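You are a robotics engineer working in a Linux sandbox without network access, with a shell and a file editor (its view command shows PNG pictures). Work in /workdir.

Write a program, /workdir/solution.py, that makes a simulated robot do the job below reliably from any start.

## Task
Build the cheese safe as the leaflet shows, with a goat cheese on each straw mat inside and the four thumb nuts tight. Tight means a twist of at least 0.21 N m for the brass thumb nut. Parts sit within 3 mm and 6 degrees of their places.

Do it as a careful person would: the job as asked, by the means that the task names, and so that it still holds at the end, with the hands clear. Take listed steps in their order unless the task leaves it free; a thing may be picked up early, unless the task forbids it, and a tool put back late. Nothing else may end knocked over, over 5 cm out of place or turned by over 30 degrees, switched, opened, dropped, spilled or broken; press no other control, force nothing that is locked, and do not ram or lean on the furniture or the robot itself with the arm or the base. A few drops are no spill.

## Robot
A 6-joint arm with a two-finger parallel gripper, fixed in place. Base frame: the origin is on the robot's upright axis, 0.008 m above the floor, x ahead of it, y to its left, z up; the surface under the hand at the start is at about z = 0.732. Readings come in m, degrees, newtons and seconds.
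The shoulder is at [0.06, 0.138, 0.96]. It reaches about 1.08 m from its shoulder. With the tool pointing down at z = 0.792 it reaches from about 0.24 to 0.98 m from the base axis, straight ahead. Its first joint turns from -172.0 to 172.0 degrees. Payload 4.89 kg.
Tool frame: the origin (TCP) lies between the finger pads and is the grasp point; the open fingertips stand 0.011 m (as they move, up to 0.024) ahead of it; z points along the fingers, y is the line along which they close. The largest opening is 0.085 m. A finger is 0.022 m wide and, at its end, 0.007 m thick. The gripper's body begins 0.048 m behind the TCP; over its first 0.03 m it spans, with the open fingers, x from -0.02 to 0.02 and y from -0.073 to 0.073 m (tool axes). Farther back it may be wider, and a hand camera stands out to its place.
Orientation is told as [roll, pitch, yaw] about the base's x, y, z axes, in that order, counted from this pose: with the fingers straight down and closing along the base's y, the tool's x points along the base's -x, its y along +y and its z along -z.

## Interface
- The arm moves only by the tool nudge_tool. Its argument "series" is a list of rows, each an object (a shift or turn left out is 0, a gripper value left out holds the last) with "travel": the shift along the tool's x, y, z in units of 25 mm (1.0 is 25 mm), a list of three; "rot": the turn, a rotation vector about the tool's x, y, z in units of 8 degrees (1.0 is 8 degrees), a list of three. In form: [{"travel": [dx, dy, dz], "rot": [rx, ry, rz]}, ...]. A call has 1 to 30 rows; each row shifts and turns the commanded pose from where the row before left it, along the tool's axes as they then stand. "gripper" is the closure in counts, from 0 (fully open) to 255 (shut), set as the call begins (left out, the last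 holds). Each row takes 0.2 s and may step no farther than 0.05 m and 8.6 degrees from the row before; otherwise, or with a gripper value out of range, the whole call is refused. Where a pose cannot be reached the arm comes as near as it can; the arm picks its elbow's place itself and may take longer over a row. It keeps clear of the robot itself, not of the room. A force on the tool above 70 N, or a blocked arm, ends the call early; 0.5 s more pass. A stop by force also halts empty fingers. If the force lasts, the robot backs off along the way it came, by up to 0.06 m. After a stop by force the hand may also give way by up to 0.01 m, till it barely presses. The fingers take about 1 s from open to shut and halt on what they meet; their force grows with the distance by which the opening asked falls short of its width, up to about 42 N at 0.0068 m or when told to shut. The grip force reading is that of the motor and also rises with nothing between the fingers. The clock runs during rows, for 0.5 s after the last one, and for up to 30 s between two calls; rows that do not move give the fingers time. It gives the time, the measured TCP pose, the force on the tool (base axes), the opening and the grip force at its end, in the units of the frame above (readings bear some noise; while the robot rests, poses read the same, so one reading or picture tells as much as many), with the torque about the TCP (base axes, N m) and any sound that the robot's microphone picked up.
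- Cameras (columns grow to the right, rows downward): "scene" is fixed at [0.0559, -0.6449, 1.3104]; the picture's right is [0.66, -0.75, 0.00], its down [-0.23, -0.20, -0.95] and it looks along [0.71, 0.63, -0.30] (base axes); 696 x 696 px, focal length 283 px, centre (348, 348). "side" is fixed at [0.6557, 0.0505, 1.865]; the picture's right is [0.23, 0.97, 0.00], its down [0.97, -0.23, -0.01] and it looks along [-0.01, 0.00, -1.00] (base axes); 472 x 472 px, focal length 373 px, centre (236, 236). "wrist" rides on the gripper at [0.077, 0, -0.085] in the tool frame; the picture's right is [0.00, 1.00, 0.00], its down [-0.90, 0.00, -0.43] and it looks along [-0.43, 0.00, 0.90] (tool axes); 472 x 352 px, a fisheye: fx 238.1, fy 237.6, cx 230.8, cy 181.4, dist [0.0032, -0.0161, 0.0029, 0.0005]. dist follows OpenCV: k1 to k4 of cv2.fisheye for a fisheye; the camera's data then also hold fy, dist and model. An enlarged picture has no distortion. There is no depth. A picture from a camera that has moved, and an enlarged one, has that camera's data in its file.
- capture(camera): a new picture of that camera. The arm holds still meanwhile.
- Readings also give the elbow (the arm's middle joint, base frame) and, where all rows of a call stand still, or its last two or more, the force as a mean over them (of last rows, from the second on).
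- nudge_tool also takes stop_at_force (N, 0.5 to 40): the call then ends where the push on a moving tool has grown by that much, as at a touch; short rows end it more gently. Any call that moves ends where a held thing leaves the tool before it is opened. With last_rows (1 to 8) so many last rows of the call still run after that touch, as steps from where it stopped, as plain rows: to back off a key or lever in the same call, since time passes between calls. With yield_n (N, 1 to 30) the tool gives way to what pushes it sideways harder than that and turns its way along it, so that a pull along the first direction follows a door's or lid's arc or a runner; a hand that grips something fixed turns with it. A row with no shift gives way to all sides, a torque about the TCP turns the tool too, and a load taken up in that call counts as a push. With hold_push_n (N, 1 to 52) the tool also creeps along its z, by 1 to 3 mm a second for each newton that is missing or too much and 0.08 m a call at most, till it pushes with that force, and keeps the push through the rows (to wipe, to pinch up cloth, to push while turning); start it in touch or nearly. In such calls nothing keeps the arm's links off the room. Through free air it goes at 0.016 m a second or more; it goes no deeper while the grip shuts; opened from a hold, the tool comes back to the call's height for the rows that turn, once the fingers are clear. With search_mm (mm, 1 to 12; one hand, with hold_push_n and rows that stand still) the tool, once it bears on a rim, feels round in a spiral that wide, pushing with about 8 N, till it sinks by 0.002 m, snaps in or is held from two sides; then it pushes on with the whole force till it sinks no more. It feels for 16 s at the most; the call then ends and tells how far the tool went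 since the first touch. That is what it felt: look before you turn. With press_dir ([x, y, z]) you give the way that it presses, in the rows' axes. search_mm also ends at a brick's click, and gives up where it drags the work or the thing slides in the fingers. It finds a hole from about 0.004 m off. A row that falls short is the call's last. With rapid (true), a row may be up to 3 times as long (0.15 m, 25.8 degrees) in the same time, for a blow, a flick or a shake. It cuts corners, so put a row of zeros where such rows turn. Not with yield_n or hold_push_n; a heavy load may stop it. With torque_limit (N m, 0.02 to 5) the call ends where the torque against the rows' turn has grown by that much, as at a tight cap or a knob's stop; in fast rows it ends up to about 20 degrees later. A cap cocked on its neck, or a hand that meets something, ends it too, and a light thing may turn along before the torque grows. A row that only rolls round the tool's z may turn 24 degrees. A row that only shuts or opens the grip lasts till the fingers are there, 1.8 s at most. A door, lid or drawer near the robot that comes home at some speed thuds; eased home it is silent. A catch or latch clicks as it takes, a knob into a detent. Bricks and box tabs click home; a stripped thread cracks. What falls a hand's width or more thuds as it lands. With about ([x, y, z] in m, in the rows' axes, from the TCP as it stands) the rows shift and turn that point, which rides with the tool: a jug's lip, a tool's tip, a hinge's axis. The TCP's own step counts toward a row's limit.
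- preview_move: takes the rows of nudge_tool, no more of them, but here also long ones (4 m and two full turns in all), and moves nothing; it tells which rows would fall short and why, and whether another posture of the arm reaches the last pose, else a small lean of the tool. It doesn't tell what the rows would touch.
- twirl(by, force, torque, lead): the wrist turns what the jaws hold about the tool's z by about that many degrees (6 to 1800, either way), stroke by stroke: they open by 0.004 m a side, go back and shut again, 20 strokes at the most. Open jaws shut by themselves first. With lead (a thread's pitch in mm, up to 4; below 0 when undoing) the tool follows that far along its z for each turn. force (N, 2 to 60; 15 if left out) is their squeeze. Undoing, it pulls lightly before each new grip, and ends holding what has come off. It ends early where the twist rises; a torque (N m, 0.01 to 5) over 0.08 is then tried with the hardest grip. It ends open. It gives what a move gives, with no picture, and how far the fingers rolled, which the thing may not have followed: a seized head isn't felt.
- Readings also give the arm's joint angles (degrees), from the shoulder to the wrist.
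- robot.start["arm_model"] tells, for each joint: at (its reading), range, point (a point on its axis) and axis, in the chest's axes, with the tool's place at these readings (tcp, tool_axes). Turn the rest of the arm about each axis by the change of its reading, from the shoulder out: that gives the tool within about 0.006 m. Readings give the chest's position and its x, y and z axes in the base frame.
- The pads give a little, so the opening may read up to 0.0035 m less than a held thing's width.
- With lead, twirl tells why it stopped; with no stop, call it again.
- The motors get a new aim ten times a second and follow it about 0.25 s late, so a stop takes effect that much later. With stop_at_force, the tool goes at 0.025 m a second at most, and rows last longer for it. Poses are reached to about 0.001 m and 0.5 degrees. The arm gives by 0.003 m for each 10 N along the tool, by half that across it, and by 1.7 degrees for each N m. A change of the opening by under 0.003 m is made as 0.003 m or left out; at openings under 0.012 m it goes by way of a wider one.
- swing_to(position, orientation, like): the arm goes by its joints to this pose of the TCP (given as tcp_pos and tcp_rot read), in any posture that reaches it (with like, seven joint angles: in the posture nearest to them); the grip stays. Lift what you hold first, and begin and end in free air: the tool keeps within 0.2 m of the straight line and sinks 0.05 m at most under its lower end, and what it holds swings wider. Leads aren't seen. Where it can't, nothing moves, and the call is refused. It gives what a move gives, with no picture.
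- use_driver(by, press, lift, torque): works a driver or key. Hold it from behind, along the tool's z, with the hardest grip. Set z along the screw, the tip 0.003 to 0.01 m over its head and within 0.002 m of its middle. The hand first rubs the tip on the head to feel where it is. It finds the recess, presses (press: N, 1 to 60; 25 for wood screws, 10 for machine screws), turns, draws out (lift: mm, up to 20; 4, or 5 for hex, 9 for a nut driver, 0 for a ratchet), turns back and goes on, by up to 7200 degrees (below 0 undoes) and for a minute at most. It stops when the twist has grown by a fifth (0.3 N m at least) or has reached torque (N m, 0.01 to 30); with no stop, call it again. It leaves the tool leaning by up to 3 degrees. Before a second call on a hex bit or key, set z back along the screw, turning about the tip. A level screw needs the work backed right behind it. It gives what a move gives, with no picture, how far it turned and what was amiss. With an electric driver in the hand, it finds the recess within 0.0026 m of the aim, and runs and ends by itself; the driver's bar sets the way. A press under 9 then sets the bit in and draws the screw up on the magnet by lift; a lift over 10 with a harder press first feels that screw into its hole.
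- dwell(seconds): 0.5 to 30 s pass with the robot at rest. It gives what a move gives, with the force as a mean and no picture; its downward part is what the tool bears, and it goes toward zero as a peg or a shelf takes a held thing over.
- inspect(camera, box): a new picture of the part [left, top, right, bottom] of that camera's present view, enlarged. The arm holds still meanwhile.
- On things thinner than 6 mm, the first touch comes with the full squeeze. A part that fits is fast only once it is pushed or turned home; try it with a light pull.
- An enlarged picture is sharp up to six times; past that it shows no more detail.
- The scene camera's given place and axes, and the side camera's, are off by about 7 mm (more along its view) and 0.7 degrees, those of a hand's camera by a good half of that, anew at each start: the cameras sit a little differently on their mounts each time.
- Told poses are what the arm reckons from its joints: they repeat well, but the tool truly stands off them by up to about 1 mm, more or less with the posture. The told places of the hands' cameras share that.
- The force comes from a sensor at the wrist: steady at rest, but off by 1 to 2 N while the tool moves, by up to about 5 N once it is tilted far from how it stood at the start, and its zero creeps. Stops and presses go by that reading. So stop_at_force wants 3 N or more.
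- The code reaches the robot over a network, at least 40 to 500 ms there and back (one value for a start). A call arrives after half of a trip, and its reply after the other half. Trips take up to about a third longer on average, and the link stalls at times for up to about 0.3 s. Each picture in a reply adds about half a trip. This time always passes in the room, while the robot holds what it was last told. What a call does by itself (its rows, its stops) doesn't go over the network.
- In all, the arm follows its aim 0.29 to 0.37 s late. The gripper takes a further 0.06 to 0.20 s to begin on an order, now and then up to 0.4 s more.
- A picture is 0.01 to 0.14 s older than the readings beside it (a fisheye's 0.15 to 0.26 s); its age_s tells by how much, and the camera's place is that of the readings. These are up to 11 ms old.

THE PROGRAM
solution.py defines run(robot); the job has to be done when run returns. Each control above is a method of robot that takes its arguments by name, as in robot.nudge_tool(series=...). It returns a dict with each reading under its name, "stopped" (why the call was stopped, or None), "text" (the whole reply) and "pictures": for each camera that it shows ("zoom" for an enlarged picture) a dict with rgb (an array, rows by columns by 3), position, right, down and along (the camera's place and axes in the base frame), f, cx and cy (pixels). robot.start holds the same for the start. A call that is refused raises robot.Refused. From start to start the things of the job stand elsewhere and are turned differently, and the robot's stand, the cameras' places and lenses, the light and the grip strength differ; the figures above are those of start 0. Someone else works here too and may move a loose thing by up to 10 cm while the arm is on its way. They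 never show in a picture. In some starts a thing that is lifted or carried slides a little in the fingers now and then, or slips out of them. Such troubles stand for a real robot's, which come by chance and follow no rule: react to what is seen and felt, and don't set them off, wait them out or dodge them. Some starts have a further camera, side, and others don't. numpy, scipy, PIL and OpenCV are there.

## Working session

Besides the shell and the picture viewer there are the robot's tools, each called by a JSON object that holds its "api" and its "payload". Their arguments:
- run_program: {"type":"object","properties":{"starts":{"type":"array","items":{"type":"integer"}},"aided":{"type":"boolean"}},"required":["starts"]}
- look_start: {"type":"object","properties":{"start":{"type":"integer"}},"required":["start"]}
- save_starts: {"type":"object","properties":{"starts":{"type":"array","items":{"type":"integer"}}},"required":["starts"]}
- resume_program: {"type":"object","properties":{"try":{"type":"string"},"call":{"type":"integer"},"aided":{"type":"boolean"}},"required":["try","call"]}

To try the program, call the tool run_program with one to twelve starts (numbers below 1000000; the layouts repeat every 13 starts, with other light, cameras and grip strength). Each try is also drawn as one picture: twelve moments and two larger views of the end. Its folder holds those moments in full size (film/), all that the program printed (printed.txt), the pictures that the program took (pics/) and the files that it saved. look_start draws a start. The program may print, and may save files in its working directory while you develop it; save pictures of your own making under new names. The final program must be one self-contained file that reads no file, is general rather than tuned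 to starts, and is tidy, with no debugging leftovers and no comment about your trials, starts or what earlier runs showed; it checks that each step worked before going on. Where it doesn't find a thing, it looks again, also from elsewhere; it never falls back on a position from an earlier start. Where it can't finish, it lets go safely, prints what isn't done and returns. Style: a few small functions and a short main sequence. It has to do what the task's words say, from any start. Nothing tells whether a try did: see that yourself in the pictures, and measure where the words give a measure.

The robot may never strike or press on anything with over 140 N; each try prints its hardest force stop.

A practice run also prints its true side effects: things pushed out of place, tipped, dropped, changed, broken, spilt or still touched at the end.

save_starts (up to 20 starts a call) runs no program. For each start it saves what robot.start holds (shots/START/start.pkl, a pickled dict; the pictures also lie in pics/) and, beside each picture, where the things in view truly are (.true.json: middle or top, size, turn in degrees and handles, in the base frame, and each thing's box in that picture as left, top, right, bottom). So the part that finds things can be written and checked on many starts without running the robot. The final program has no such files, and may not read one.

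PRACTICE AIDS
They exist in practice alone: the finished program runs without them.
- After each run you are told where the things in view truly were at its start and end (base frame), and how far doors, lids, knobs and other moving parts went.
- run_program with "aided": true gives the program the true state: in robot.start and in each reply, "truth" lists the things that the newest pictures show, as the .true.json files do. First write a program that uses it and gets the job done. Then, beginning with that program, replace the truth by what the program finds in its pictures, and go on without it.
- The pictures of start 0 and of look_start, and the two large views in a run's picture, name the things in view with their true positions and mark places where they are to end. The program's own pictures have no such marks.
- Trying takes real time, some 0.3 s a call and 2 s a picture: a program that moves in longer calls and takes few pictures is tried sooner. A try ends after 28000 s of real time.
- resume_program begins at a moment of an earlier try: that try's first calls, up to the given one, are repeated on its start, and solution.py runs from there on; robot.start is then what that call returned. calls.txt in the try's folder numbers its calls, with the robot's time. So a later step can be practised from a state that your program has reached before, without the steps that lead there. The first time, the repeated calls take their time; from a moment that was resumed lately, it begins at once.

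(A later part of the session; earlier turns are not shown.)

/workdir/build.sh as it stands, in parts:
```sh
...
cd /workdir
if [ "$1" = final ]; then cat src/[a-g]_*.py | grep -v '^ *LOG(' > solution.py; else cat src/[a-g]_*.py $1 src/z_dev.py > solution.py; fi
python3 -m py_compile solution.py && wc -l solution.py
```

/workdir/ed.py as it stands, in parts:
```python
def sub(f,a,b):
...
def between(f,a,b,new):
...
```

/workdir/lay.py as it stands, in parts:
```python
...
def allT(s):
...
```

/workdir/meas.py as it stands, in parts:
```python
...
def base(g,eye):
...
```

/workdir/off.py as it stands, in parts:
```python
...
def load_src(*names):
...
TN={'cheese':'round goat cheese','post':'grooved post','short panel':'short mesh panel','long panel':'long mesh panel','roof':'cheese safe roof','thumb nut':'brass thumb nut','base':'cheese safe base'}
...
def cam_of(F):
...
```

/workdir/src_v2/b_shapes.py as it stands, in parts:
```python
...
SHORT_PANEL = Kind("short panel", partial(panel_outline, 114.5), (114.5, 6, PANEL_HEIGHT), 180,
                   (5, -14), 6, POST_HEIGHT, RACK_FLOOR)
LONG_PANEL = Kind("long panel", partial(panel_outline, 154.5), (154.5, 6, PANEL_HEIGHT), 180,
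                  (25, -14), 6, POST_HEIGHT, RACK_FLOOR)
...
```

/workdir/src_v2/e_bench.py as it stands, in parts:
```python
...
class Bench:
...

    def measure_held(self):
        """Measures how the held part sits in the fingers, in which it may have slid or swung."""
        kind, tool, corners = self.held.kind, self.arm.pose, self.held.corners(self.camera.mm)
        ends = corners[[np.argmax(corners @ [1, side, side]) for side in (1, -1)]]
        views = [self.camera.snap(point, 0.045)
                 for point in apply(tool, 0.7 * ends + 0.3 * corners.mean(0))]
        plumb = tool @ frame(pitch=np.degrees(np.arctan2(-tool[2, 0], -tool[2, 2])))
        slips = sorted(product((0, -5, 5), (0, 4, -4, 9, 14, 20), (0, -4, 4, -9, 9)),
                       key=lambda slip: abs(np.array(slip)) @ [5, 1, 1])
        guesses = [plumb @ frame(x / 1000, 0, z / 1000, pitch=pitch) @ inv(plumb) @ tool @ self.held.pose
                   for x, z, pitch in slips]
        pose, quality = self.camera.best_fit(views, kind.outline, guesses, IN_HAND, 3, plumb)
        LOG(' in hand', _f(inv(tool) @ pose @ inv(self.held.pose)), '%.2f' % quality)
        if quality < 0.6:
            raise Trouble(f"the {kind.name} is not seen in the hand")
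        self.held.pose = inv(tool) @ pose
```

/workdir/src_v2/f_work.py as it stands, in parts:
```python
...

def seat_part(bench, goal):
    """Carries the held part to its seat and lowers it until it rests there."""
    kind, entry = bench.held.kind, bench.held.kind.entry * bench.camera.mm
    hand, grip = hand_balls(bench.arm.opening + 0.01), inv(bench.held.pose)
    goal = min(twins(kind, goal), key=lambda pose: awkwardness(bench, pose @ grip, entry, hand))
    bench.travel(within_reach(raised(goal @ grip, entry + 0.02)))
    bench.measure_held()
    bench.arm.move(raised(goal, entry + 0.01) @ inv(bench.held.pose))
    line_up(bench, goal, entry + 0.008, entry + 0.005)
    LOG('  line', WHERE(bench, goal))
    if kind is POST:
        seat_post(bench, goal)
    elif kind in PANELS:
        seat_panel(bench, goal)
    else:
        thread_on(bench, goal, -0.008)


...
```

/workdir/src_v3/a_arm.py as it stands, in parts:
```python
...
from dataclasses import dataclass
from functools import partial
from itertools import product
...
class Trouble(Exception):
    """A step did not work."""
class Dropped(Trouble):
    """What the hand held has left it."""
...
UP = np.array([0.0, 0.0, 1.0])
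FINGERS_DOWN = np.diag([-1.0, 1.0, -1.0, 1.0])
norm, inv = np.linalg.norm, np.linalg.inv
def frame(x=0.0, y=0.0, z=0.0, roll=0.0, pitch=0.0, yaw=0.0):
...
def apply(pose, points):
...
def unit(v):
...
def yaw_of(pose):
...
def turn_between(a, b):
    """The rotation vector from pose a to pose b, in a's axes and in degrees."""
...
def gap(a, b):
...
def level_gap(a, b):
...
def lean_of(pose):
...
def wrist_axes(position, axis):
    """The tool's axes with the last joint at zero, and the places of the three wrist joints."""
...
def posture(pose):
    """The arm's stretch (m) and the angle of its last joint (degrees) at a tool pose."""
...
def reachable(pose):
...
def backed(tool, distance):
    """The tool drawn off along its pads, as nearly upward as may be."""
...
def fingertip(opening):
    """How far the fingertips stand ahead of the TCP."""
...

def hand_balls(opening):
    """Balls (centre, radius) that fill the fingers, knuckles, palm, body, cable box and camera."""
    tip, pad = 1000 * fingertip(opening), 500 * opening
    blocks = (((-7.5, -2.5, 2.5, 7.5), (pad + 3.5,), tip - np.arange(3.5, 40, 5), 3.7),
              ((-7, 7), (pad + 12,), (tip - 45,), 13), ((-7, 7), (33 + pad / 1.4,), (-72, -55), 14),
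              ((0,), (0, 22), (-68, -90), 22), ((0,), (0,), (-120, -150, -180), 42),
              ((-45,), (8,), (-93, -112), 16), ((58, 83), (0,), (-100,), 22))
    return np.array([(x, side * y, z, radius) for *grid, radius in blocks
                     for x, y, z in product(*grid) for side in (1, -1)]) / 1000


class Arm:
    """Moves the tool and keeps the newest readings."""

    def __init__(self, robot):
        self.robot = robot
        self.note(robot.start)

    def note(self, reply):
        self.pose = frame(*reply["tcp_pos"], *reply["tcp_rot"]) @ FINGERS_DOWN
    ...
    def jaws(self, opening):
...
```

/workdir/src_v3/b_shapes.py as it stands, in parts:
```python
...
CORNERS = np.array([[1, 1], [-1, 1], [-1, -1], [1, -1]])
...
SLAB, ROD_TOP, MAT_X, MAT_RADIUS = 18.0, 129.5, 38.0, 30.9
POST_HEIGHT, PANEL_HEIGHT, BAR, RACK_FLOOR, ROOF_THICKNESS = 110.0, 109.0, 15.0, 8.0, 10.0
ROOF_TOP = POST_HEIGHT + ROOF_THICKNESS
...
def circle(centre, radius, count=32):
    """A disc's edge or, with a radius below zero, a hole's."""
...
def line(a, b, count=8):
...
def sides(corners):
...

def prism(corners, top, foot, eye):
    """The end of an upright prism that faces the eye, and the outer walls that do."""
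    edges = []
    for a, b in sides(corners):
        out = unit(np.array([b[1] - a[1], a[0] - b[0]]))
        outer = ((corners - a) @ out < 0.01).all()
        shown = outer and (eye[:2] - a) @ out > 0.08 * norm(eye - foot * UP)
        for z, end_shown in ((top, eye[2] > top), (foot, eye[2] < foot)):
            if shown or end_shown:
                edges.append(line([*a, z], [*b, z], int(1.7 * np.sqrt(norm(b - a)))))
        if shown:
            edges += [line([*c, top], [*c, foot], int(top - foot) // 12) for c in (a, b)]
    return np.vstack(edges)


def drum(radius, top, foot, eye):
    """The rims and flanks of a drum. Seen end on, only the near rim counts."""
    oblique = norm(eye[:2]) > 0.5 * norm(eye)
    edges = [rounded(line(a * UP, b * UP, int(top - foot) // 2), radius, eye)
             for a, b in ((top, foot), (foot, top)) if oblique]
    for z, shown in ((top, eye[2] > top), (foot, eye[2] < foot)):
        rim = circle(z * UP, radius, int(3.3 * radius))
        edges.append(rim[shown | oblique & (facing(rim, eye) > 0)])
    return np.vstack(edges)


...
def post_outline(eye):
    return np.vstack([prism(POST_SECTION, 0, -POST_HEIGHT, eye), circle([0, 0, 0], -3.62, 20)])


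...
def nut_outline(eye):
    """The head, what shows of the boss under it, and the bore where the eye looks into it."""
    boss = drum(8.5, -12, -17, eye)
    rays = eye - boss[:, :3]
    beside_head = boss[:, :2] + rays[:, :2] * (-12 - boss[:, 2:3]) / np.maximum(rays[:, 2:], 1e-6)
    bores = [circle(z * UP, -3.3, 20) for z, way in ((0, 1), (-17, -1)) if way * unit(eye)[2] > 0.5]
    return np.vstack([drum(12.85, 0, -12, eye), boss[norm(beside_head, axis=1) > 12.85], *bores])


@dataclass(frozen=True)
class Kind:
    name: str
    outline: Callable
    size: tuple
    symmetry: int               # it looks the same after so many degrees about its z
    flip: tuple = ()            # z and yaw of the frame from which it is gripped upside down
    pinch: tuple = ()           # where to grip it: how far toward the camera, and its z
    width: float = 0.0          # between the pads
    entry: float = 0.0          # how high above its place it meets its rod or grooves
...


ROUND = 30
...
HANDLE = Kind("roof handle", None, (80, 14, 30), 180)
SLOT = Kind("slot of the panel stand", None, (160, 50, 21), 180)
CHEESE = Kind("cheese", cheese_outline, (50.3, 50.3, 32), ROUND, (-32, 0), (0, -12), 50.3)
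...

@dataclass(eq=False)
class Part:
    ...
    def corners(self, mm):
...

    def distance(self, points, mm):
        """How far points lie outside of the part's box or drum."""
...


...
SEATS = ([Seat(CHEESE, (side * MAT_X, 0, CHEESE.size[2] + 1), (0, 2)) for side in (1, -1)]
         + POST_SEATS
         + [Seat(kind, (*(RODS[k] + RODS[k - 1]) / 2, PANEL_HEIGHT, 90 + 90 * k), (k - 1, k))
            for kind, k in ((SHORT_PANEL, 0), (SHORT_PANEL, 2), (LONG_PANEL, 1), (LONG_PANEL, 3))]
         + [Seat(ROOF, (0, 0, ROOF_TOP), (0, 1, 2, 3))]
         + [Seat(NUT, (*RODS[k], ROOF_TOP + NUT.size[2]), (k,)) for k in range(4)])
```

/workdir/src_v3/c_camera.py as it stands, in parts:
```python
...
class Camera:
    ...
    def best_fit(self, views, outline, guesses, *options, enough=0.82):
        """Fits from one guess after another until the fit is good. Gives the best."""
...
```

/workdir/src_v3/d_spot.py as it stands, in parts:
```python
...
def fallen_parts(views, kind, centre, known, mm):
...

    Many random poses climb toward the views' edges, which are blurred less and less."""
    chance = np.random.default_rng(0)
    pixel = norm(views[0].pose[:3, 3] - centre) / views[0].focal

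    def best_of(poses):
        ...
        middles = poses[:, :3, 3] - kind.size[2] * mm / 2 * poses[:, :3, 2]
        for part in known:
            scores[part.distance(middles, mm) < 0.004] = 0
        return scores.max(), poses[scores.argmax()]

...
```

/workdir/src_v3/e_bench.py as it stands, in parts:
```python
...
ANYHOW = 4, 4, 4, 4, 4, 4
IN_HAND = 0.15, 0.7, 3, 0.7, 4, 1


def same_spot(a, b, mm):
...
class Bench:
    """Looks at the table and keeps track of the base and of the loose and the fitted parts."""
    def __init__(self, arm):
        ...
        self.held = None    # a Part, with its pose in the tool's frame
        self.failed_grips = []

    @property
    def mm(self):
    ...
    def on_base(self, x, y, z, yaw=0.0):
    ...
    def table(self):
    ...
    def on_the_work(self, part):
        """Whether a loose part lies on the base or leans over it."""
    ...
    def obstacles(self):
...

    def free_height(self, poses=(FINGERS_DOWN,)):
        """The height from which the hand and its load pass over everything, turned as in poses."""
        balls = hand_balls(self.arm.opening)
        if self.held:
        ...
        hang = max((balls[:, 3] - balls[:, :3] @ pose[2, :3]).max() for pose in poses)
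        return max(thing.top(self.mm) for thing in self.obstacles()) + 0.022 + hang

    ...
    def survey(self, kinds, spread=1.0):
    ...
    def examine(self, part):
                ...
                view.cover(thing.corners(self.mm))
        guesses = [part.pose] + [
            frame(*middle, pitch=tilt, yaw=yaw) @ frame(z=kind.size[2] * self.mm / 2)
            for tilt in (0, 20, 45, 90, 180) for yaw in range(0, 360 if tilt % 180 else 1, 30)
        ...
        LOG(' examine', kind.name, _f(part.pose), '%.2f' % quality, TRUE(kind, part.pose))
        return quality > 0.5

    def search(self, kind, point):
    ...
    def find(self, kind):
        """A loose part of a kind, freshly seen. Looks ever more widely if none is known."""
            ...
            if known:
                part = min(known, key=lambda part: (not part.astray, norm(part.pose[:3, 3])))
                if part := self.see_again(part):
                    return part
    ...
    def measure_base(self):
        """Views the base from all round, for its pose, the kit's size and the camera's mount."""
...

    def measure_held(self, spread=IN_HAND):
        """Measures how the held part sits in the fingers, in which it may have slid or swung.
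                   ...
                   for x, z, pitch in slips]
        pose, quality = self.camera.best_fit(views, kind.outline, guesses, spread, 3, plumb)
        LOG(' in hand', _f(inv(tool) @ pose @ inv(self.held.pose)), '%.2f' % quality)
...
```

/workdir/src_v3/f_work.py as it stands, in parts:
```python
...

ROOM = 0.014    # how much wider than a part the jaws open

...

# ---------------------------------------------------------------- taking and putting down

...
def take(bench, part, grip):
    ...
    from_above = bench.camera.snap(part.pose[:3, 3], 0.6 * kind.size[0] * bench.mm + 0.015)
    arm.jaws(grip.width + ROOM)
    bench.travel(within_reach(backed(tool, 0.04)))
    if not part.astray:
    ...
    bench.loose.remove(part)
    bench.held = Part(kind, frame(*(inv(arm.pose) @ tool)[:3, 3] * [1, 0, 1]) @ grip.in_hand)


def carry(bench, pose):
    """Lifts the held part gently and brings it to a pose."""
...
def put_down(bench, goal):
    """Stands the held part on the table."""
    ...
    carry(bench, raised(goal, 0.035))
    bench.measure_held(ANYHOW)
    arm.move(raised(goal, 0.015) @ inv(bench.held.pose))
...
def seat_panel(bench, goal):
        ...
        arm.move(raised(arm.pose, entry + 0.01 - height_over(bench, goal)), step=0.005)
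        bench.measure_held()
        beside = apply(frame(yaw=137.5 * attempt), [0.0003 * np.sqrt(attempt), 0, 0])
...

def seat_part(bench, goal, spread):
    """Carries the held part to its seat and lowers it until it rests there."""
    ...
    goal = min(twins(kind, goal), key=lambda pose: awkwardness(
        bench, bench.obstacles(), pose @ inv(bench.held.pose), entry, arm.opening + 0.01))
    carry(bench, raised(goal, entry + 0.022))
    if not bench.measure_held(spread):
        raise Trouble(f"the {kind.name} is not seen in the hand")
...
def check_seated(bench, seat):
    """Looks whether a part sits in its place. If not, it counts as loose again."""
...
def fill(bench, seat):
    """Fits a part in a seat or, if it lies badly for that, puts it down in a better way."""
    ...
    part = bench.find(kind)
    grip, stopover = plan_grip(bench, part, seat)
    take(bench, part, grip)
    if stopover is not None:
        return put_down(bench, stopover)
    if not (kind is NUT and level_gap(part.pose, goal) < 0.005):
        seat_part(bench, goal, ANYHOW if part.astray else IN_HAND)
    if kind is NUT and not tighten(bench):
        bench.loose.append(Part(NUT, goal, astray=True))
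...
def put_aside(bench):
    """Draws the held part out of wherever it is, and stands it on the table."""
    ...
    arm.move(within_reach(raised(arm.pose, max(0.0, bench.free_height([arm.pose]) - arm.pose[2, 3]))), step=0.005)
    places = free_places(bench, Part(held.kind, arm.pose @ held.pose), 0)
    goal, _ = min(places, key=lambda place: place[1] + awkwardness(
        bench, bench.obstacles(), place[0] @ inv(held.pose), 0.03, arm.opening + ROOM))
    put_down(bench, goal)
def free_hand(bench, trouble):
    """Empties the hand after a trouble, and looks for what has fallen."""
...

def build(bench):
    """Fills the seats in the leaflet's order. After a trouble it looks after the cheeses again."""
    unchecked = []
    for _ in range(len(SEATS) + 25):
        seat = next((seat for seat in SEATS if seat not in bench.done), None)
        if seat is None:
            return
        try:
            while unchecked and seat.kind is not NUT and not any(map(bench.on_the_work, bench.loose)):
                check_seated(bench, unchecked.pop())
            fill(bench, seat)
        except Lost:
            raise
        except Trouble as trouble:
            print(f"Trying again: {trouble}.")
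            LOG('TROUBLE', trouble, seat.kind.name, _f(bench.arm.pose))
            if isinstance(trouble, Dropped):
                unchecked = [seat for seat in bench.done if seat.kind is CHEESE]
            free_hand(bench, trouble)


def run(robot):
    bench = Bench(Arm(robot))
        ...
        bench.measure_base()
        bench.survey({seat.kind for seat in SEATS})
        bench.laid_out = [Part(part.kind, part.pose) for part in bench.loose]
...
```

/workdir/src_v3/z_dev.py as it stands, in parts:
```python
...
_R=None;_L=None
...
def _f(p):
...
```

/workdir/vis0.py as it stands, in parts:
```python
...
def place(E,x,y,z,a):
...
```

```bash
cd /workdir && python3 - <<'E'
from ed import *
sub('a_arm.py','from functools import partial','from functools import lru_cache, partial')
sub('a_arm.py','def hand_balls(opening):','@lru_cache\ndef hand_balls(opening):')
f='b_shapes.py'
between(f,'def prism(','def drum(','''def prism(corners, top, foot, eye):
    """The end of an upright prism that faces the eye, and the outer walls that do."""
    edges, grazing = [], 0.08 * norm(eye - foot * UP)
    count = int(top - foot) // (12 if norm(eye[:2]) < 2 * abs(eye[2]) else 6)
    for a, b in sides(corners):
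        out = unit(np.array([b[1] - a[1], a[0] - b[0]]))
        outer = ((corners - a) @ out < 0.01).all()
        shown = outer and (eye[:2] - a) @ out > grazing
        for z, rise in ((top, eye[2] - top), (foot, foot - eye[2])):
            if shown or rise > 2 * grazing:
                edges.append(line([*a, z], [*b, z], int(1.7 * np.sqrt(norm(b - a)))))
        if shown:
            edges += [line([*c, top], [*c, foot], count) for c in (a, b)]
    return np.vstack(edges)


def bore(radius, foot, eye):
    """The mouth of a hole along z, if the eye looks into one."""
    return [circle(z * UP, -radius, 20) for z, way in ((0, 1), (foot, -1))
            if way * unit(eye - z * UP)[2] > 0.5]


''')
sub(f,"circle([0, 0, 0], -3.62, 20)])","*bore(3.62, -POST_HEIGHT, eye)])")
between(f,"    bores = [circle(z * UP, -3.3","@dataclass(frozen","""    return np.vstack([drum(12.85, 0, -12, eye), boss[norm(beside_head, axis=1) > 12.85],
                      *bore(3.3, -17, eye)])


def slate_outline(eye):
    return prism(CORNERS * [77.5, 39], 0, -7, eye)


""")
sub(f,"    pinch: tuple = ()           # where to grip it: how far toward the camera, and its z","    pinches: tuple = ()         # where to grip it, best first: how far toward the camera, and z")
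between(f,'SLOT = Kind','@dataclass(eq=False)','''SLOT = Kind("slot of the panel stand", None, (130, 40, 26), 180)
SLATE = Kind("cheese slate", slate_outline, (155, 78, 7), 180, tint=(-2, 0, 0))
CHEESE = Kind("cheese", cheese_outline, (50.3, 50.3, 32), ROUND, (-32, 0), ((0, -12),), 50.3)
POST = Kind("post", post_outline, (26, 26, POST_HEIGHT), 360, (-POST_HEIGHT, 90),
            ((0, -20), (0, -6), (0, -37), (0, -55)), 26, ROD_TOP)
PANELS = SHORT_PANEL, LONG_PANEL = [
    Kind(name, partial(panel_outline, 2 * half), (2 * half, 6, PANEL_HEIGHT), 180,
         (-PANEL_HEIGHT, 0), ((half - 52, -14), (half - 10, -10), (10 - half, -10)), 6,
         POST_HEIGHT, RACK_FLOOR)
    for name, half in (("short panel", 57.25), ("long panel", 77.25))]
ROOF = Kind("roof", roof_outline, (208, 168, ROOF_THICKNESS), 180, (), ((0, 18),), 13.5,
            ROD_TOP - POST_HEIGHT)
NUT = Kind("thumb nut", nut_outline, (25.7, 25.7, 17), ROUND, (-12, 0), ((0, 0), (0, -6)), 25.4,
           ROD_TOP - ROOF_TOP)


''')
between(f,'    def distance(self','@dataclass\nclass Seat','''
def ranger(parts, mm):
    """A function that tells how far each of some points is from each part's box or drum."""
    halves = np.reshape([part.kind.size for part in parts], (-1, 1, 3)) * mm / 2
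    middles = np.reshape([part.middle(mm) for part in parts], (-1, 1, 3))
    axes = np.reshape([part.pose[:3, :3] for part in parts], (-1, 3, 3))
    drums = [part.kind.symmetry == ROUND for part in parts]

    def ranges(points):
        local = abs((points - middles) @ axes)
        local[drums, :, :2] = norm(local[drums, :, :2], axis=2, keepdims=True) * [1, 0]
        return norm(np.maximum(local - halves, 0), axis=2)

    return ranges


''')
f='d_spot.py'
sub(f,"""        for part in known:
            scores[part.distance(middles, mm) < 0.004] = 0
""","""        scores[(ranges(middles) < 0.004).any(0)] = 0
""")
sub(f,"    chance = np.random.default_rng(0)\n","    chance, ranges = np.random.default_rng(0), ranger(known, mm)\n")
f='e_bench.py'
sub(f,"        self.failed_grips = []\n","        self.failed_grips = []\n        self.awkward = []   # a part for each try to take one that came to nothing\n")
sub(f,"    def free_height(",'''    def ranges(self, but=None):
        return ranger([thing for thing in self.obstacles() if thing is not but], self.mm)

    def tries(self, part):
        return sum(same_spot(part, other, self.mm) for other in self.awkward)

    def free_height(''')
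sub(f,"""        guesses = [part.pose] + [
""","""        guesses = [part.pose @ frame(yaw=yaw) for yaw in range(0, 360, 90 if kind is POST else 360)]
        guesses += [
""")
sub(f,"return quality > 0.5\n","return quality > 0.62\n")
sub(f,"key=lambda part: (not part.astray, norm(part.pose[:3, 3])))","key=lambda part: (\n                    self.tries(part), not part.astray, norm(part.pose[:3, 3])))")
sub(f,"IN_HAND = 0.15, 0.7, 3, 0.7, 4, 1\n","IN_HAND = 0.15, 0.7, 3, 0.7, 4, 1\nPICKED_UP = 1.5, 0.7, 3, 0.7, 4, 1\n")
sub(f,"def measure_held(self, spread=IN_HAND):","def measure_held(self):")
sub(f,"        pose, quality = self.camera.best_fit(views, kind.outline, guesses, spread, 3, plumb)","        spread = PICKED_UP if self.held.astray else IN_HAND\n        pose, quality = self.camera.best_fit(views, kind.outline, guesses, spread, 3, plumb)")
f='f_work.py'
between(f,'ROOM = 0.014','# ---------------------------------------------------------------- taking','''ROOM, LITTLE_ROOM = 0.014, 0.008    # how much wider than a part the jaws open


@dataclass
class Grip:
    tool: np.ndarray        # where the tool takes the part
    in_hand: np.ndarray     # the part's pose in the tool's frame
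    width: float
    room: float
    cost: float
    by_bar: bool = False    # one finger goes into a panel's window


def twins(kind, pose):
    """The poses that a part can be turned to about its z without a change."""
    return [pose @ frame(yaw=turn) for turn in range(0, 360, kind.symmetry)]


def holds(kind, mm, for_seat):
    """The tool's poses in the frame of a part that it grips, each with its lean."""
    most = {NUT: 0, POST: 30}.get(kind, 45) if for_seat else 90
    for (x, z), lean, yaw in product(kind.pinches[:1] if for_seat else kind.pinches,
                                     range(-most, most + 1, 5 if for_seat else 15),
                                     range(0, 360, 90 if kind is POST else 360)):
        yield (frame(yaw=yaw) @ FINGERS_DOWN @ frame(x * mm, 0, -z * mm, pitch=lean)
               @ frame(z=0.011 - fingertip(kind.width * mm))), abs(lean)


def upright_grips(part, mm, for_seat):
    """Grips for a part as it is laid out. A panel can rock a little in its slot."""
    kind, foot = part.kind, frame(z=-part.kind.size[2] * mm)
    for pose, (hold, lean) in product(twins(kind, part.pose), holds(kind, mm, for_seat)):
        for rock in (0, -1.5, 1.5, -3, 3) if kind in PANELS else (0,):
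            yield Grip(pose @ foot @ frame(roll=rock) @ inv(foot) @ hold, inv(hold),
                       kind.width * mm, ROOM, lean + 4 * abs(rock))


def fallen_grips(part, mm, for_seat):
    """Grips for a part that lies anyhow: from either end, and less deep near the ground."""
    kind, pose, flips = part.kind, part.pose, [np.eye(4)]
    shorts = (0, 4, 7) if for_seat or kind.symmetry == ROUND else (0, 4, 9, 15)
    if kind.symmetry == ROUND:
        pose = pose @ frame(yaw=np.degrees(np.arctan2(pose[2, 1], pose[2, 0])))
    if kind.flip and not (for_seat and kind is NUT):
        flips.append(frame(z=kind.flip[0] * mm, roll=180, yaw=kind.flip[1]))
    for twin, flip in product(twins(kind, pose), flips):
        for (hold, lean), short in product(holds(kind, mm, for_seat), shorts):
            tool = twin @ flip @ hold @ frame(z=-short / 1000)
            yield Grip(tool, inv(tool) @ (twin if kind is NUT else twin @ flip), kind.width * mm,
                       LITTLE_ROOM, lean / 2 + lean_of(tool) / 2 + 3 * short)
        for x, yaw in product((0, -25, 25) if kind in PANELS and not for_seat else (), (0, 180)):
            hold = frame(x * mm, 0, -BAR / 2 * mm, roll=90) @ frame(z=-fingertip(BAR * mm), yaw=yaw)
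            yield Grip(twin @ flip @ hold, inv(hold), BAR * mm, LITTLE_ROOM, 60 + abs(x) / 2, True)


def awkwardness(bench, ranges, tool, lift, opening):
    """A cost that grows as the hand comes near to things or to the end of its roll, and as the
    wrist sinks behind the parts, where nothing was measured."""
    if tool[2, 2] > 0.05 or not (reachable(tool) and reachable(backed(tool, lift))):
        return np.inf
    hand, joints = hand_balls(opening), wrist_axes(tool[:3, 3], tool[:3, 2])[1]
    centres, radii = np.r_[apply(tool, hand[:, :3]), joints], np.r_[hand[:, 3], [0.065] * 3]
    gaps = (np.r_[ranges(centres), [centres[:, 2] - bench.table()]] - radii).min(1)
    crowding = (30 * np.exp(-np.maximum(gaps, -0.02) / 0.006) + 500 * (gaps < 0.0005)).sum()
    behind = (joints - bench.base[:3, 3]) @ [1, 0, -1] - 0.05
    return crowding + 2000 * max(0.0, *behind) + (posture(tool)[1] / 100) ** 2


def clears_palm(kind, grip, mm):
    balls = hand_balls(grip.width)
    palm = balls[balls[:, 3] > 0.015]
    return (ranger([Part(kind, grip.in_hand)], mm)(palm[:, :3]) > palm[:, 3] + 0.003).all()


def choose_grip(bench, part, grips, goals, lift, limit):
    """The handiest of some grips and goals (poses with costs) for a part, after their cost."""
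    best, ranges = (limit, None, None), bench.ranges(but=part)
    for grip in grips:
        grip.cost += awkwardness(bench, ranges, grip.tool, 0.03, grip.width + grip.room)
        grip.cost += 60 * sum(gap(tool, grip.tool) < 0.01 and norm(turn_between(tool, grip.tool)) < 20
                              for tool in bench.failed_grips)
    grips = [grip for grip in grips if grip.cost < limit and clears_palm(part.kind, grip, bench.mm)]
    for grip, (goal, cost) in product(sorted(grips, key=lambda grip: grip.cost)[:100], goals):
        if grip.cost + cost < best[0]:
            tool = goal @ inv(grip.in_hand)
            cost += grip.cost + awkwardness(bench, ranges, tool, lift, grip.width + ROOM)
            best = min(best, (cost, grip, goal), key=lambda choice: choice[0])
    return best


def free_places(bench, part, lying=False):
    """Poses (with costs) for a part on the bare table, amid the places where parts were."""
    size, ranges, places = np.array(part.kind.size) * bench.mm, bench.ranges(but=part), []
    body = np.array(list(product(np.linspace(-0.5, 0.5, 5), repeat=3))) * size
    rim = ConvexHull(np.vstack([home.corners(bench.mm)[:, :2] for home in bench.laid_out])).equations
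    pairs = sorted(product(bench.laid_out, repeat=2), key=lambda ab: -gap(ab[0].pose, ab[1].pose))
    spots = [frame(*(a.pose + b.pose)[:2, 3] / 2, bench.table(), yaw=yaw_of(a.pose)) for a, b in pairs]
    spots = {tuple(spot[:2, 3] // 0.07): spot for spot in spots}.values()
    attitudes = [frame(pitch=90) @ frame(yaw=90 * k) for k in range(4)] if lying else [np.eye(4)]
    for spot, yaw, attitude in product(spots, range(0, 360, 30), attitudes):
        middle = spot @ frame(z=abs(attitude[2, :3]) @ size / 2, yaw=yaw) @ attitude
        points = apply(middle, body)
        room = min(ranges(points).min(), 0.04 - (points[:, :2] @ rim[:, :2].T + rim[:, 2]).max())
        if room > 0.01:
            cost = (5 if lying else 1) / room + 100 * abs(norm(spot[:2, 3]) - 0.6)
            places.append((middle @ frame(z=size[2] / 2), cost + 30 * level_gap(spot, part.pose)))
    return sorted(places, key=lambda place: place[1])[:200]


def plan_grip(bench, part, seat):
    """A grip for a part, and where to put it down for a new grip if it cannot go to its seat.
    Only after vain tries may the hand brush against something."""
    kind, mm, limit = part.kind, bench.mm, min(700 + 350 * bench.tries(part), 1400)
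    grips = partial(fallen_grips if part.astray else upright_grips, part, mm)
    seated = [(pose, 0.0) for pose in twins(kind, bench.on_base(*seat.place))
              if not (kind is ROOF and bench.on_the_work(part))]
    cost, grip, _ = choose_grip(bench, part, list(grips(True)), seated, kind.entry * mm + 0.02, limit)
    best = cost, grip, None
    for lying, detour in ((False, 120), (True, 200)):
        if best[0] > detour and not (lying and kind is ROOF):
            goals = [(pose, cost + detour) for pose, cost in free_places(bench, part, lying)]
            best = min(best, choose_grip(bench, part, list(grips(False)), goals, 0.03, best[0]),
                       key=lambda choice: choice[0])
    if best[1] is None:
        raise Trouble(f"the {kind.name} cannot be reached")
    LOG(' plan', '%.0f' % best[0], _f(best[1].tool), _f(best[1].in_hand), best[2] is not None and _f(best[2]))
    return best[1:]


''')
sub(f,"    arm.jaws(grip.width + ROOM)\n","    arm.jaws(grip.width + grip.room)\n")
sub(f,"@ grip.in_hand)\n\n\ndef carry","@ grip.in_hand,\n                      part.astray)\n\n\ndef carry")
sub(f,"bench.measure_held(ANYHOW)","bench.measure_held()")
sub(f,"def seat_part(bench, goal, spread):","def seat_part(bench, goal):")
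sub(f,"bench, bench.obstacles(), pose @ inv(bench.held.pose), entry","bench, bench.ranges(), pose @ inv(bench.held.pose), entry")
sub(f,"bench.measure_held(spread)","bench.measure_held()")
sub(f,"seat_part(bench, goal, ANYHOW if part.astray else IN_HAND)","seat_part(bench, goal)")
sub(f,"""    grip, stopover = plan_grip(bench, part, seat)
    take(bench, part, grip)
""","""    try:
        grip, stopover = plan_grip(bench, part, seat)
        take(bench, part, grip)
    except Trouble:
        bench.awkward.append(Part(kind, part.pose))
        raise
""")
sub(f,"places = free_places(bench, Part(held.kind, arm.pose @ held.pose), 0)","places, ranges = free_places(bench, Part(held.kind, arm.pose @ held.pose)), bench.ranges()")
sub(f,"bench, bench.obstacles(), place[0]","bench, ranges, place[0]")
between(f,'def build(bench):','def run(','''def build(bench):
    """Fills the seats in the leaflet's order. After a fall it looks after the cheeses again."""
    unchecked, tried = [], []
    while seat := next((seat for seat in SEATS if seat not in bench.done), None):
        if tried.count(seat) == 12:
            raise Trouble(f"the {seat.kind.name} could not be fitted")
        tried.append(seat)
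        try:
            while unchecked and seat.kind is not NUT and not any(map(bench.on_the_work, bench.loose)):
                check_seated(bench, unchecked.pop())
            fill(bench, seat)
        except Lost:
            raise
        except Trouble as trouble:
            print(f"Trying again: {trouble}.")
            LOG('TROUBLE', trouble, seat.kind.name, _f(bench.arm.pose))
            if isinstance(trouble, Dropped):
                unchecked = [seat for seat in bench.done if seat.kind is CHEESE]
            free_hand(bench, trouble)


''')
sub(f,"bench.survey({seat.kind for seat in SEATS})","bench.survey({SLATE, *(seat.kind for seat in SEATS)})")
E
cat >> src/z_dev.py <<'E'
_plan=plan_grip
def plan_grip(bench,part,seat):
    _R.log.append(('fit',dict(who='plan',n=_R.n,state=_state(bench),part=bench.loose.index(part),seat=_ALL.index(seat),mm=bench.mm),{}))
    t=_time.process_time()
    try: return _plan(bench,part,seat)
    finally:
        if _time.process_time()-t>3: LOG('  planning took %.0f s'%(_time.process_time()-t))
def _state(b):
    P=lambda L:[(p.kind.name,p.pose,p.astray) for p in L]
    return dict(base=b.base,mm=b.mm,mount=b.camera.mount,loose=P(b.loose),laid_out=P(b.laid_out),awkward=P(b.awkward),done=[_ALL.index(s) for s in b.done],failed=list(b.failed_grips))
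E
cat > src/h_all.py <<'E'
_ALL=list(SEATS)
E
sed -i 's#cat src/\[a-g\]_\*.py $1 src/z_dev.py#cat src/[a-h]_*.py "$@" src/z_dev.py#' build.sh
cat >> off.py <<'E'
def bench_of(S):
    K={k.name:k for k in globals().values() if isinstance(k,Kind)};b=Bench.__new__(Bench);b.camera=cam_of(S);b.base=S['base']
    for a in('loose','laid_out','awkward'): setattr(b,a,[Part(K[n],p,s) for n,p,s in S[a]])
    b.done=[SEATS[i] for i in S['done']];b.failed_grips=S['failed'];b.held=None;return b
E
cat > t_plan3.py <<'E'
exec(open('lay.py').read().split('ims=[]')[0]);load_src('a_arm','b_shapes','c_camera','d_spot','e_bench','f_work')
def LOG(*a): global S;S=a
def mk(s):
    T=allT(s);b=[t for t in T if 'base' in t['name']][0];mm=b['size'][1]/176 if b['size'][1]<b['size'][0] else b['size'][0]/176
    R={v:k for k,v in TN.items()};R['cheese slate']='cheese slate'
    L=[(R[t['name']],frame(*t['centre'][:2],t['foot_top_z'][1]-(30*mm if 'roof' in t['name'] else 0),yaw=t['yaw']),False) for t in T if t['name'] in R and t is not b and 'base' not in t['name']]
    L=[l for i,l in enumerate(L) if all(gap(l[1],m[1])>.01 for m in L[:i])]
    return bench_of(dict(base=frame(*b['centre'][:2],b['foot_top_z'][0]+18*mm,yaw=b['yaw']),mm=mm,mount=np.eye(4),loose=L,laid_out=L,awkward=[],done=[],failed=[]))
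def one(a):
    s,si,seed=a;b=mk(s);rng=np.random.default_rng(seed*100+s);seat=SEATS[si];kind=seat.kind
    for st in SEATS[:si+1]:
        p=min([p for p in b.loose if p.kind is st.kind],key=lambda p:norm(p.pose[:3,3]));b.loose.remove(p)
    b.done=SEATS[:si];size=np.array(kind.size)*b.mm;R=b.ranges();body=np.array(list(product(np.linspace(-0.5, 0.5, 9), repeat=3))) * size
    while True:
        att=frame(roll=rng.choice([90,180,41]) if kind is NUT else 90);u=rng.random()
        m=frame(*(p.pose*(1-u)+u*b.base)[:2,3]+rng.normal(0,.04,2),b.table()+abs(att[2,:3])@size/2,yaw=rng.uniform(0,360))@att
        if R(apply(m,body)).min()>0: break
    part=Part(kind,m@frame(z=size[2]/2),True);b.loose.append(part);t=time.time()
    try: g,goal=plan_grip(b,part,seat);r='%s take lean %.0f'%(S[1],lean_of(g.tool))+(' seat' if goal is None else ' goal tilt %.0f lean %.0f'%(lean_of(goal),lean_of(goal@inv(g.in_hand))))
    except Trouble as e: r=str(e)
    print(s,kind.name,'tilt %.0f'%np.degrees(np.arccos(m[2,2])),'gap %.0f'%(1e3*R(apply(m,body)).min()),r,'%.0fs'%(time.time()-t),flush=True)
from multiprocessing import Pool
if __name__=='__main__': Pool(2).map(one,[(s,int(si),0) for si in sys.argv[1:] for s in range(13)],1)
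E
./build.sh && OMP_NUM_THREADS=1 python3 t_plan3.py 2 6
```

```text
1499 solution.py
1 post tilt 90 gap 29 99 take lean 60 seat 0s
2 post tilt 90 gap 17 95 take lean 60 seat 0s
3 post tilt 90 gap 37 89 take lean 65 seat 0s
4 post tilt 90 gap 48 94 take lean 65 seat 0s
5 post tilt 90 gap 22 94 take lean 60 seat 0s
0 post tilt 90 gap 28 210 take lean 0 goal tilt 0 lean 90 2s
6 post tilt 90 gap 46 213 take lean 0 goal tilt 0 lean 90 2s
8 post tilt 90 gap 7 110 take lean 60 seat 0s
9 post tilt 90 gap 13 88 take lean 65 seat 0s
7 post tilt 90 gap 21 224 take lean 0 goal tilt 0 lean 90 2s
11 post tilt 90 gap 6 83 take lean 65 seat 0s
12 post tilt 90 gap 8 110 take lean 60 seat 0s
10 post tilt 90 gap 1 238 take lean 15 goal tilt 0 lean 75 2s
0 short panel tilt 90 gap 8 233 take lean 0 goal tilt 0 lean 90 1s
1 short panel tilt 90 gap 3 235 take lean 0 goal tilt 0 lean 90 1s
2 short panel tilt 90 gap 7 233 take lean 0 goal tilt 0 lean 90 1s
3 short panel tilt 90 gap 6 220 take lean 0 goal tilt 0 lean 90 1s
4 short panel tilt 90 gap 9 238 take lean 0 goal tilt 0 lean 90 1s
5 short panel tilt 90 gap 5 241 take lean 0 goal tilt 0 lean 90 1s
6 short panel tilt 90 gap 0 224 take lean 0 goal tilt 0 lean 90 1s
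7 short panel tilt 90 gap 33 248 take lean 0 goal tilt 0 lean 90 1s
8 short panel tilt 90 gap 32 226 take lean 0 goal tilt 0 lean 90 1s
9 short panel tilt 90 gap 25 226 take lean 0 goal tilt 0 lean 90 1s
10 short panel tilt 90 gap 4 225 take lean 0 goal tilt 0 lean 90 1s
11 short panel tilt 90 gap 0 230 take lean 0 goal tilt 0 lean 90 1s
12 short panel tilt 90 gap 10 254 take lean 0 goal tilt 0 lean 90 1s/workdir/t_plan3.py:19: UserWarning: Gimbal lock detected. Setting third angle to zero since it is not possible to uniquely determine all angles.
  try: g,goal=plan_grip(b,part,seat);r='%s take lean %.0f'%(S[1],lean_of(g.tool))+(' seat' if goal is None else ' goal tilt %.0f lean %.0f'%(lean_of(goal),lean_of(goal@inv(g.in_hand))))
```

```bash
cd /workdir && python3 - <<'E'
from ed import *
sub('a_arm.py','class Arm:','''def arm_balls(tool, opening):
    """The centres and radii of balls that fill the hand and the wrist at a pose."""
    hand, joints = hand_balls(opening), wrist_axes(tool[:3, 3], tool[:3, 2])[1]
    return np.r_[apply(tool, hand[:, :3]), joints], np.r_[hand[:, 3], [0.065] * 3]


class Arm:''')
between('e_bench.py','        balls = hand_balls(self.arm.opening)','        return max(thing.top','''        load, hang = self.held.corners(self.mm) if self.held else np.zeros((1, 3)), 0.0
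        for pose in poses:
            centres, radii = arm_balls(pose, self.arm.opening)
            hang = max(hang, *(radii + pose[2, 3] - centres[:, 2]),
                       *(0.1 * norm(load[:, :2], axis=1) - load @ pose[2, :3]))
''')
between('f_work.py','    hand, joints = hand_balls(opening)','    gaps = (np.r_','    centres, radii = arm_balls(tool, opening)\n')
sub('f_work.py','behind = (joints - ','behind = (centres[-3:] - ')
E
sed -i '1i import warnings as _w;_w.simplefilter("ignore")' src/h_all.py; sed -i '1i import warnings;warnings.simplefilter("ignore")' off.py
cat > src/x_panel.py <<'E'
def run(robot):
    bench = Bench(Arm(robot));arm=bench.arm
    bench.measure_base()
    bench.survey({SLATE, *(seat.kind for seat in SEATS)})
    bench.laid_out = [Part(part.kind, part.pose) for part in bench.loose]
    for seat in (SEATS[6],SEATS[8]):
      laid=False
      for _ in range(5):
        try:
            part=bench.find(seat.kind)
            grip,stop=plan_grip(bench,part,seat);take(bench,part,grip)
            if stop is not None: put_down(bench,stop);continue
            if laid: put_aside(bench);break
            laid=True
            goal=free_places(bench,Part(seat.kind,part.pose),True)[0][0]
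            mid=Part(seat.kind,goal).middle(bench.mm)
            up=frame(*mid[:2],bench.table()+0.004,yaw=yaw_of(arm.pose@bench.held.pose))@frame(y=0.05,roll=20)@frame(z=0.109)
            carry(bench,up);arm.jaws(0.08);raise Dropped('practice')
        except Trouble as t:
            LOG('TROUBLE',t);free_hand(bench,t)
E
./build.sh src/x_panel.py
```

```text
1525 solution.py
```

{"api": "run_program", "payload": {"starts": [10,8], "aided": true}}

```text
start 10: the program ran to its end; ended at 678 s after 261 calls; force stops 0; side effects: none; picture: runs/022_start10/film.png
truly, at the start (base frame, m): grooved post middle [0.599, 0.362, 0.796], turned -81.0 degrees; grooved post middle [0.573, 0.42, 0.796], turned 34.0 degrees; grooved post middle [0.487, 0.49, 0.796], turned 163.0 degrees; grooved post middle [0.695, 0.671, 0.796], turned 133.0 degrees; short mesh panel middle [0.744, 0.517, 0.803], turned -94.0 degrees; short mesh panel middle [0.783, 0.514, 0.803], turned -94.0 degrees; long mesh panel middle [0.822, 0.511, 0.803], turned -94.0 degrees; long mesh panel middle [0.861, 0.508, 0.803], turned -94.0 degrees; round goat cheese middle [0.478, 0.108, 0.759], turned 166.0 degrees; round goat cheese middle [0.901, 0.317, 0.759], turned 120.0 degrees; cheese safe roof middle [0.893, -0.019, 0.763], turned -12.0 degrees; brass thumb nut middle [0.654, 0.575, 0.752], turned -104.0 degrees; brass thumb nut middle [0.507, 0.187, 0.752], turned -1.0 degrees; brass thumb nut middle [0.557, 0.358, 0.752], turned 18.0 degrees; brass thumb nut middle [0.554, 0.206, 0.752], turned 152.0 degrees; cheese slate middle [0.693, 0.045, 0.748], turned -81.0 degrees
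truly, at the end (base frame, m): grooved post middle [0.599, 0.362, 0.796], turned -82.0 degrees; grooved post middle [0.573, 0.42, 0.796], turned 34.0 degrees; grooved post middle [0.487, 0.49, 0.796], turned 163.0 degrees; grooved post middle [0.695, 0.671, 0.796], turned 133.0 degrees; short mesh panel middle [0.675, 0.056, 0.747], turned -86.0 degrees; short mesh panel middle [0.528, 0.322, 0.757], turned 178.0 degrees; long mesh panel middle [0.673, 0.043, 0.759], turned -99.0 degrees; long mesh panel middle [0.861, 0.508, 0.803], turned -94.0 degrees; round goat cheese middle [0.478, 0.108, 0.759], turned 166.0 degrees; round goat cheese middle [0.901, 0.317, 0.759], turned 120.0 degrees; cheese safe roof middle [0.893, -0.019, 0.763], turned -12.0 degrees; brass thumb nut middle [0.654, 0.575, 0.752], turned -104.0 degrees; brass thumb nut middle [0.507, 0.187, 0.752], turned -1.0 degrees; brass thumb nut middle [0.557, 0.358, 0.752], turned 17.0 degrees; brass thumb nut middle [0.554, 0.206, 0.752], turned 152.0 degrees; cheese slate middle [0.694, 0.045, 0.753], turned -82.0 degrees

start 8: the program ran to its end; ended at 486 s after 217 calls; force stops 0; side effects: none; picture: runs/022_start8/film.png
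truly, at the start (base frame, m): grooved post middle [0.502, 0.444, 0.795], turned -104.0 degrees; grooved post middle [0.454, 0.483, 0.795], turned -8.0 degrees; grooved post middle [0.534, 0.526, 0.795], turned 164.0 degrees; grooved post middle [0.523, 0.594, 0.795], turned 83.0 degrees; short mesh panel middle [0.676, 0.542, 0.802], turned -109.0 degrees; short mesh panel middle [0.714, 0.529, 0.802], turned -109.0 degrees; long mesh panel middle [0.752, 0.516, 0.802], turned -109.0 degrees; long mesh panel middle [0.79, 0.503, 0.802], turned -109.0 degrees; round goat cheese middle [0.427, 0.198, 0.758], turned -35.0 degrees; round goat cheese middle [0.371, 0.018, 0.758], turned 125.0 degrees; cheese safe roof middle [0.747, -0.058, 0.762], turned 14.0 degrees; brass thumb nut middle [0.399, 0.323, 0.751], turned -155.0 degrees; brass thumb nut middle [0.47, 0.36, 0.751], turned 14.0 degrees; brass thumb nut middle [0.524, -0.056, 0.751], turned 58.0 degrees; brass thumb nut middle [0.356, 0.189, 0.751], turned -170.0 degrees
truly, at the end (base frame, m): grooved post middle [0.502, 0.444, 0.795], turned -104.0 degrees; grooved post middle [0.454, 0.483, 0.795], turned -8.0 degrees; grooved post middle [0.534, 0.526, 0.795], turned 164.0 degrees; grooved post middle [0.523, 0.594, 0.795], turned 83.0 degrees; short mesh panel middle [0.593, 0.069, 0.751], turned -107.0 degrees; short mesh panel middle [0.714, 0.529, 0.802], turned -109.0 degrees; long mesh panel middle [0.42, 0.082, 0.762], turned -128.0 degrees; long mesh panel middle [0.79, 0.503, 0.802], turned -109.0 degrees; round goat cheese middle [0.427, 0.198, 0.758], turned -35.0 degrees; round goat cheese middle [0.37, 0.015, 0.758], turned 125.0 degrees; cheese safe roof middle [0.747, -0.058,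 0.762], turned 14.0 degrees; brass thumb nut middle [0.399, 0.323, 0.751], turned -155.0 degrees; brass thumb nut middle [0.47, 0.36, 0.751], turned 14.0 degrees; brass thumb nut middle [0.524, -0.056, 0.751], turned 58.0 degrees; brass thumb nut middle [0.356, 0.189, 0.751], turned -170.0 degrees; cheese slate middle [0.542, 0.061, 0.746], turned 85.0 degrees
```

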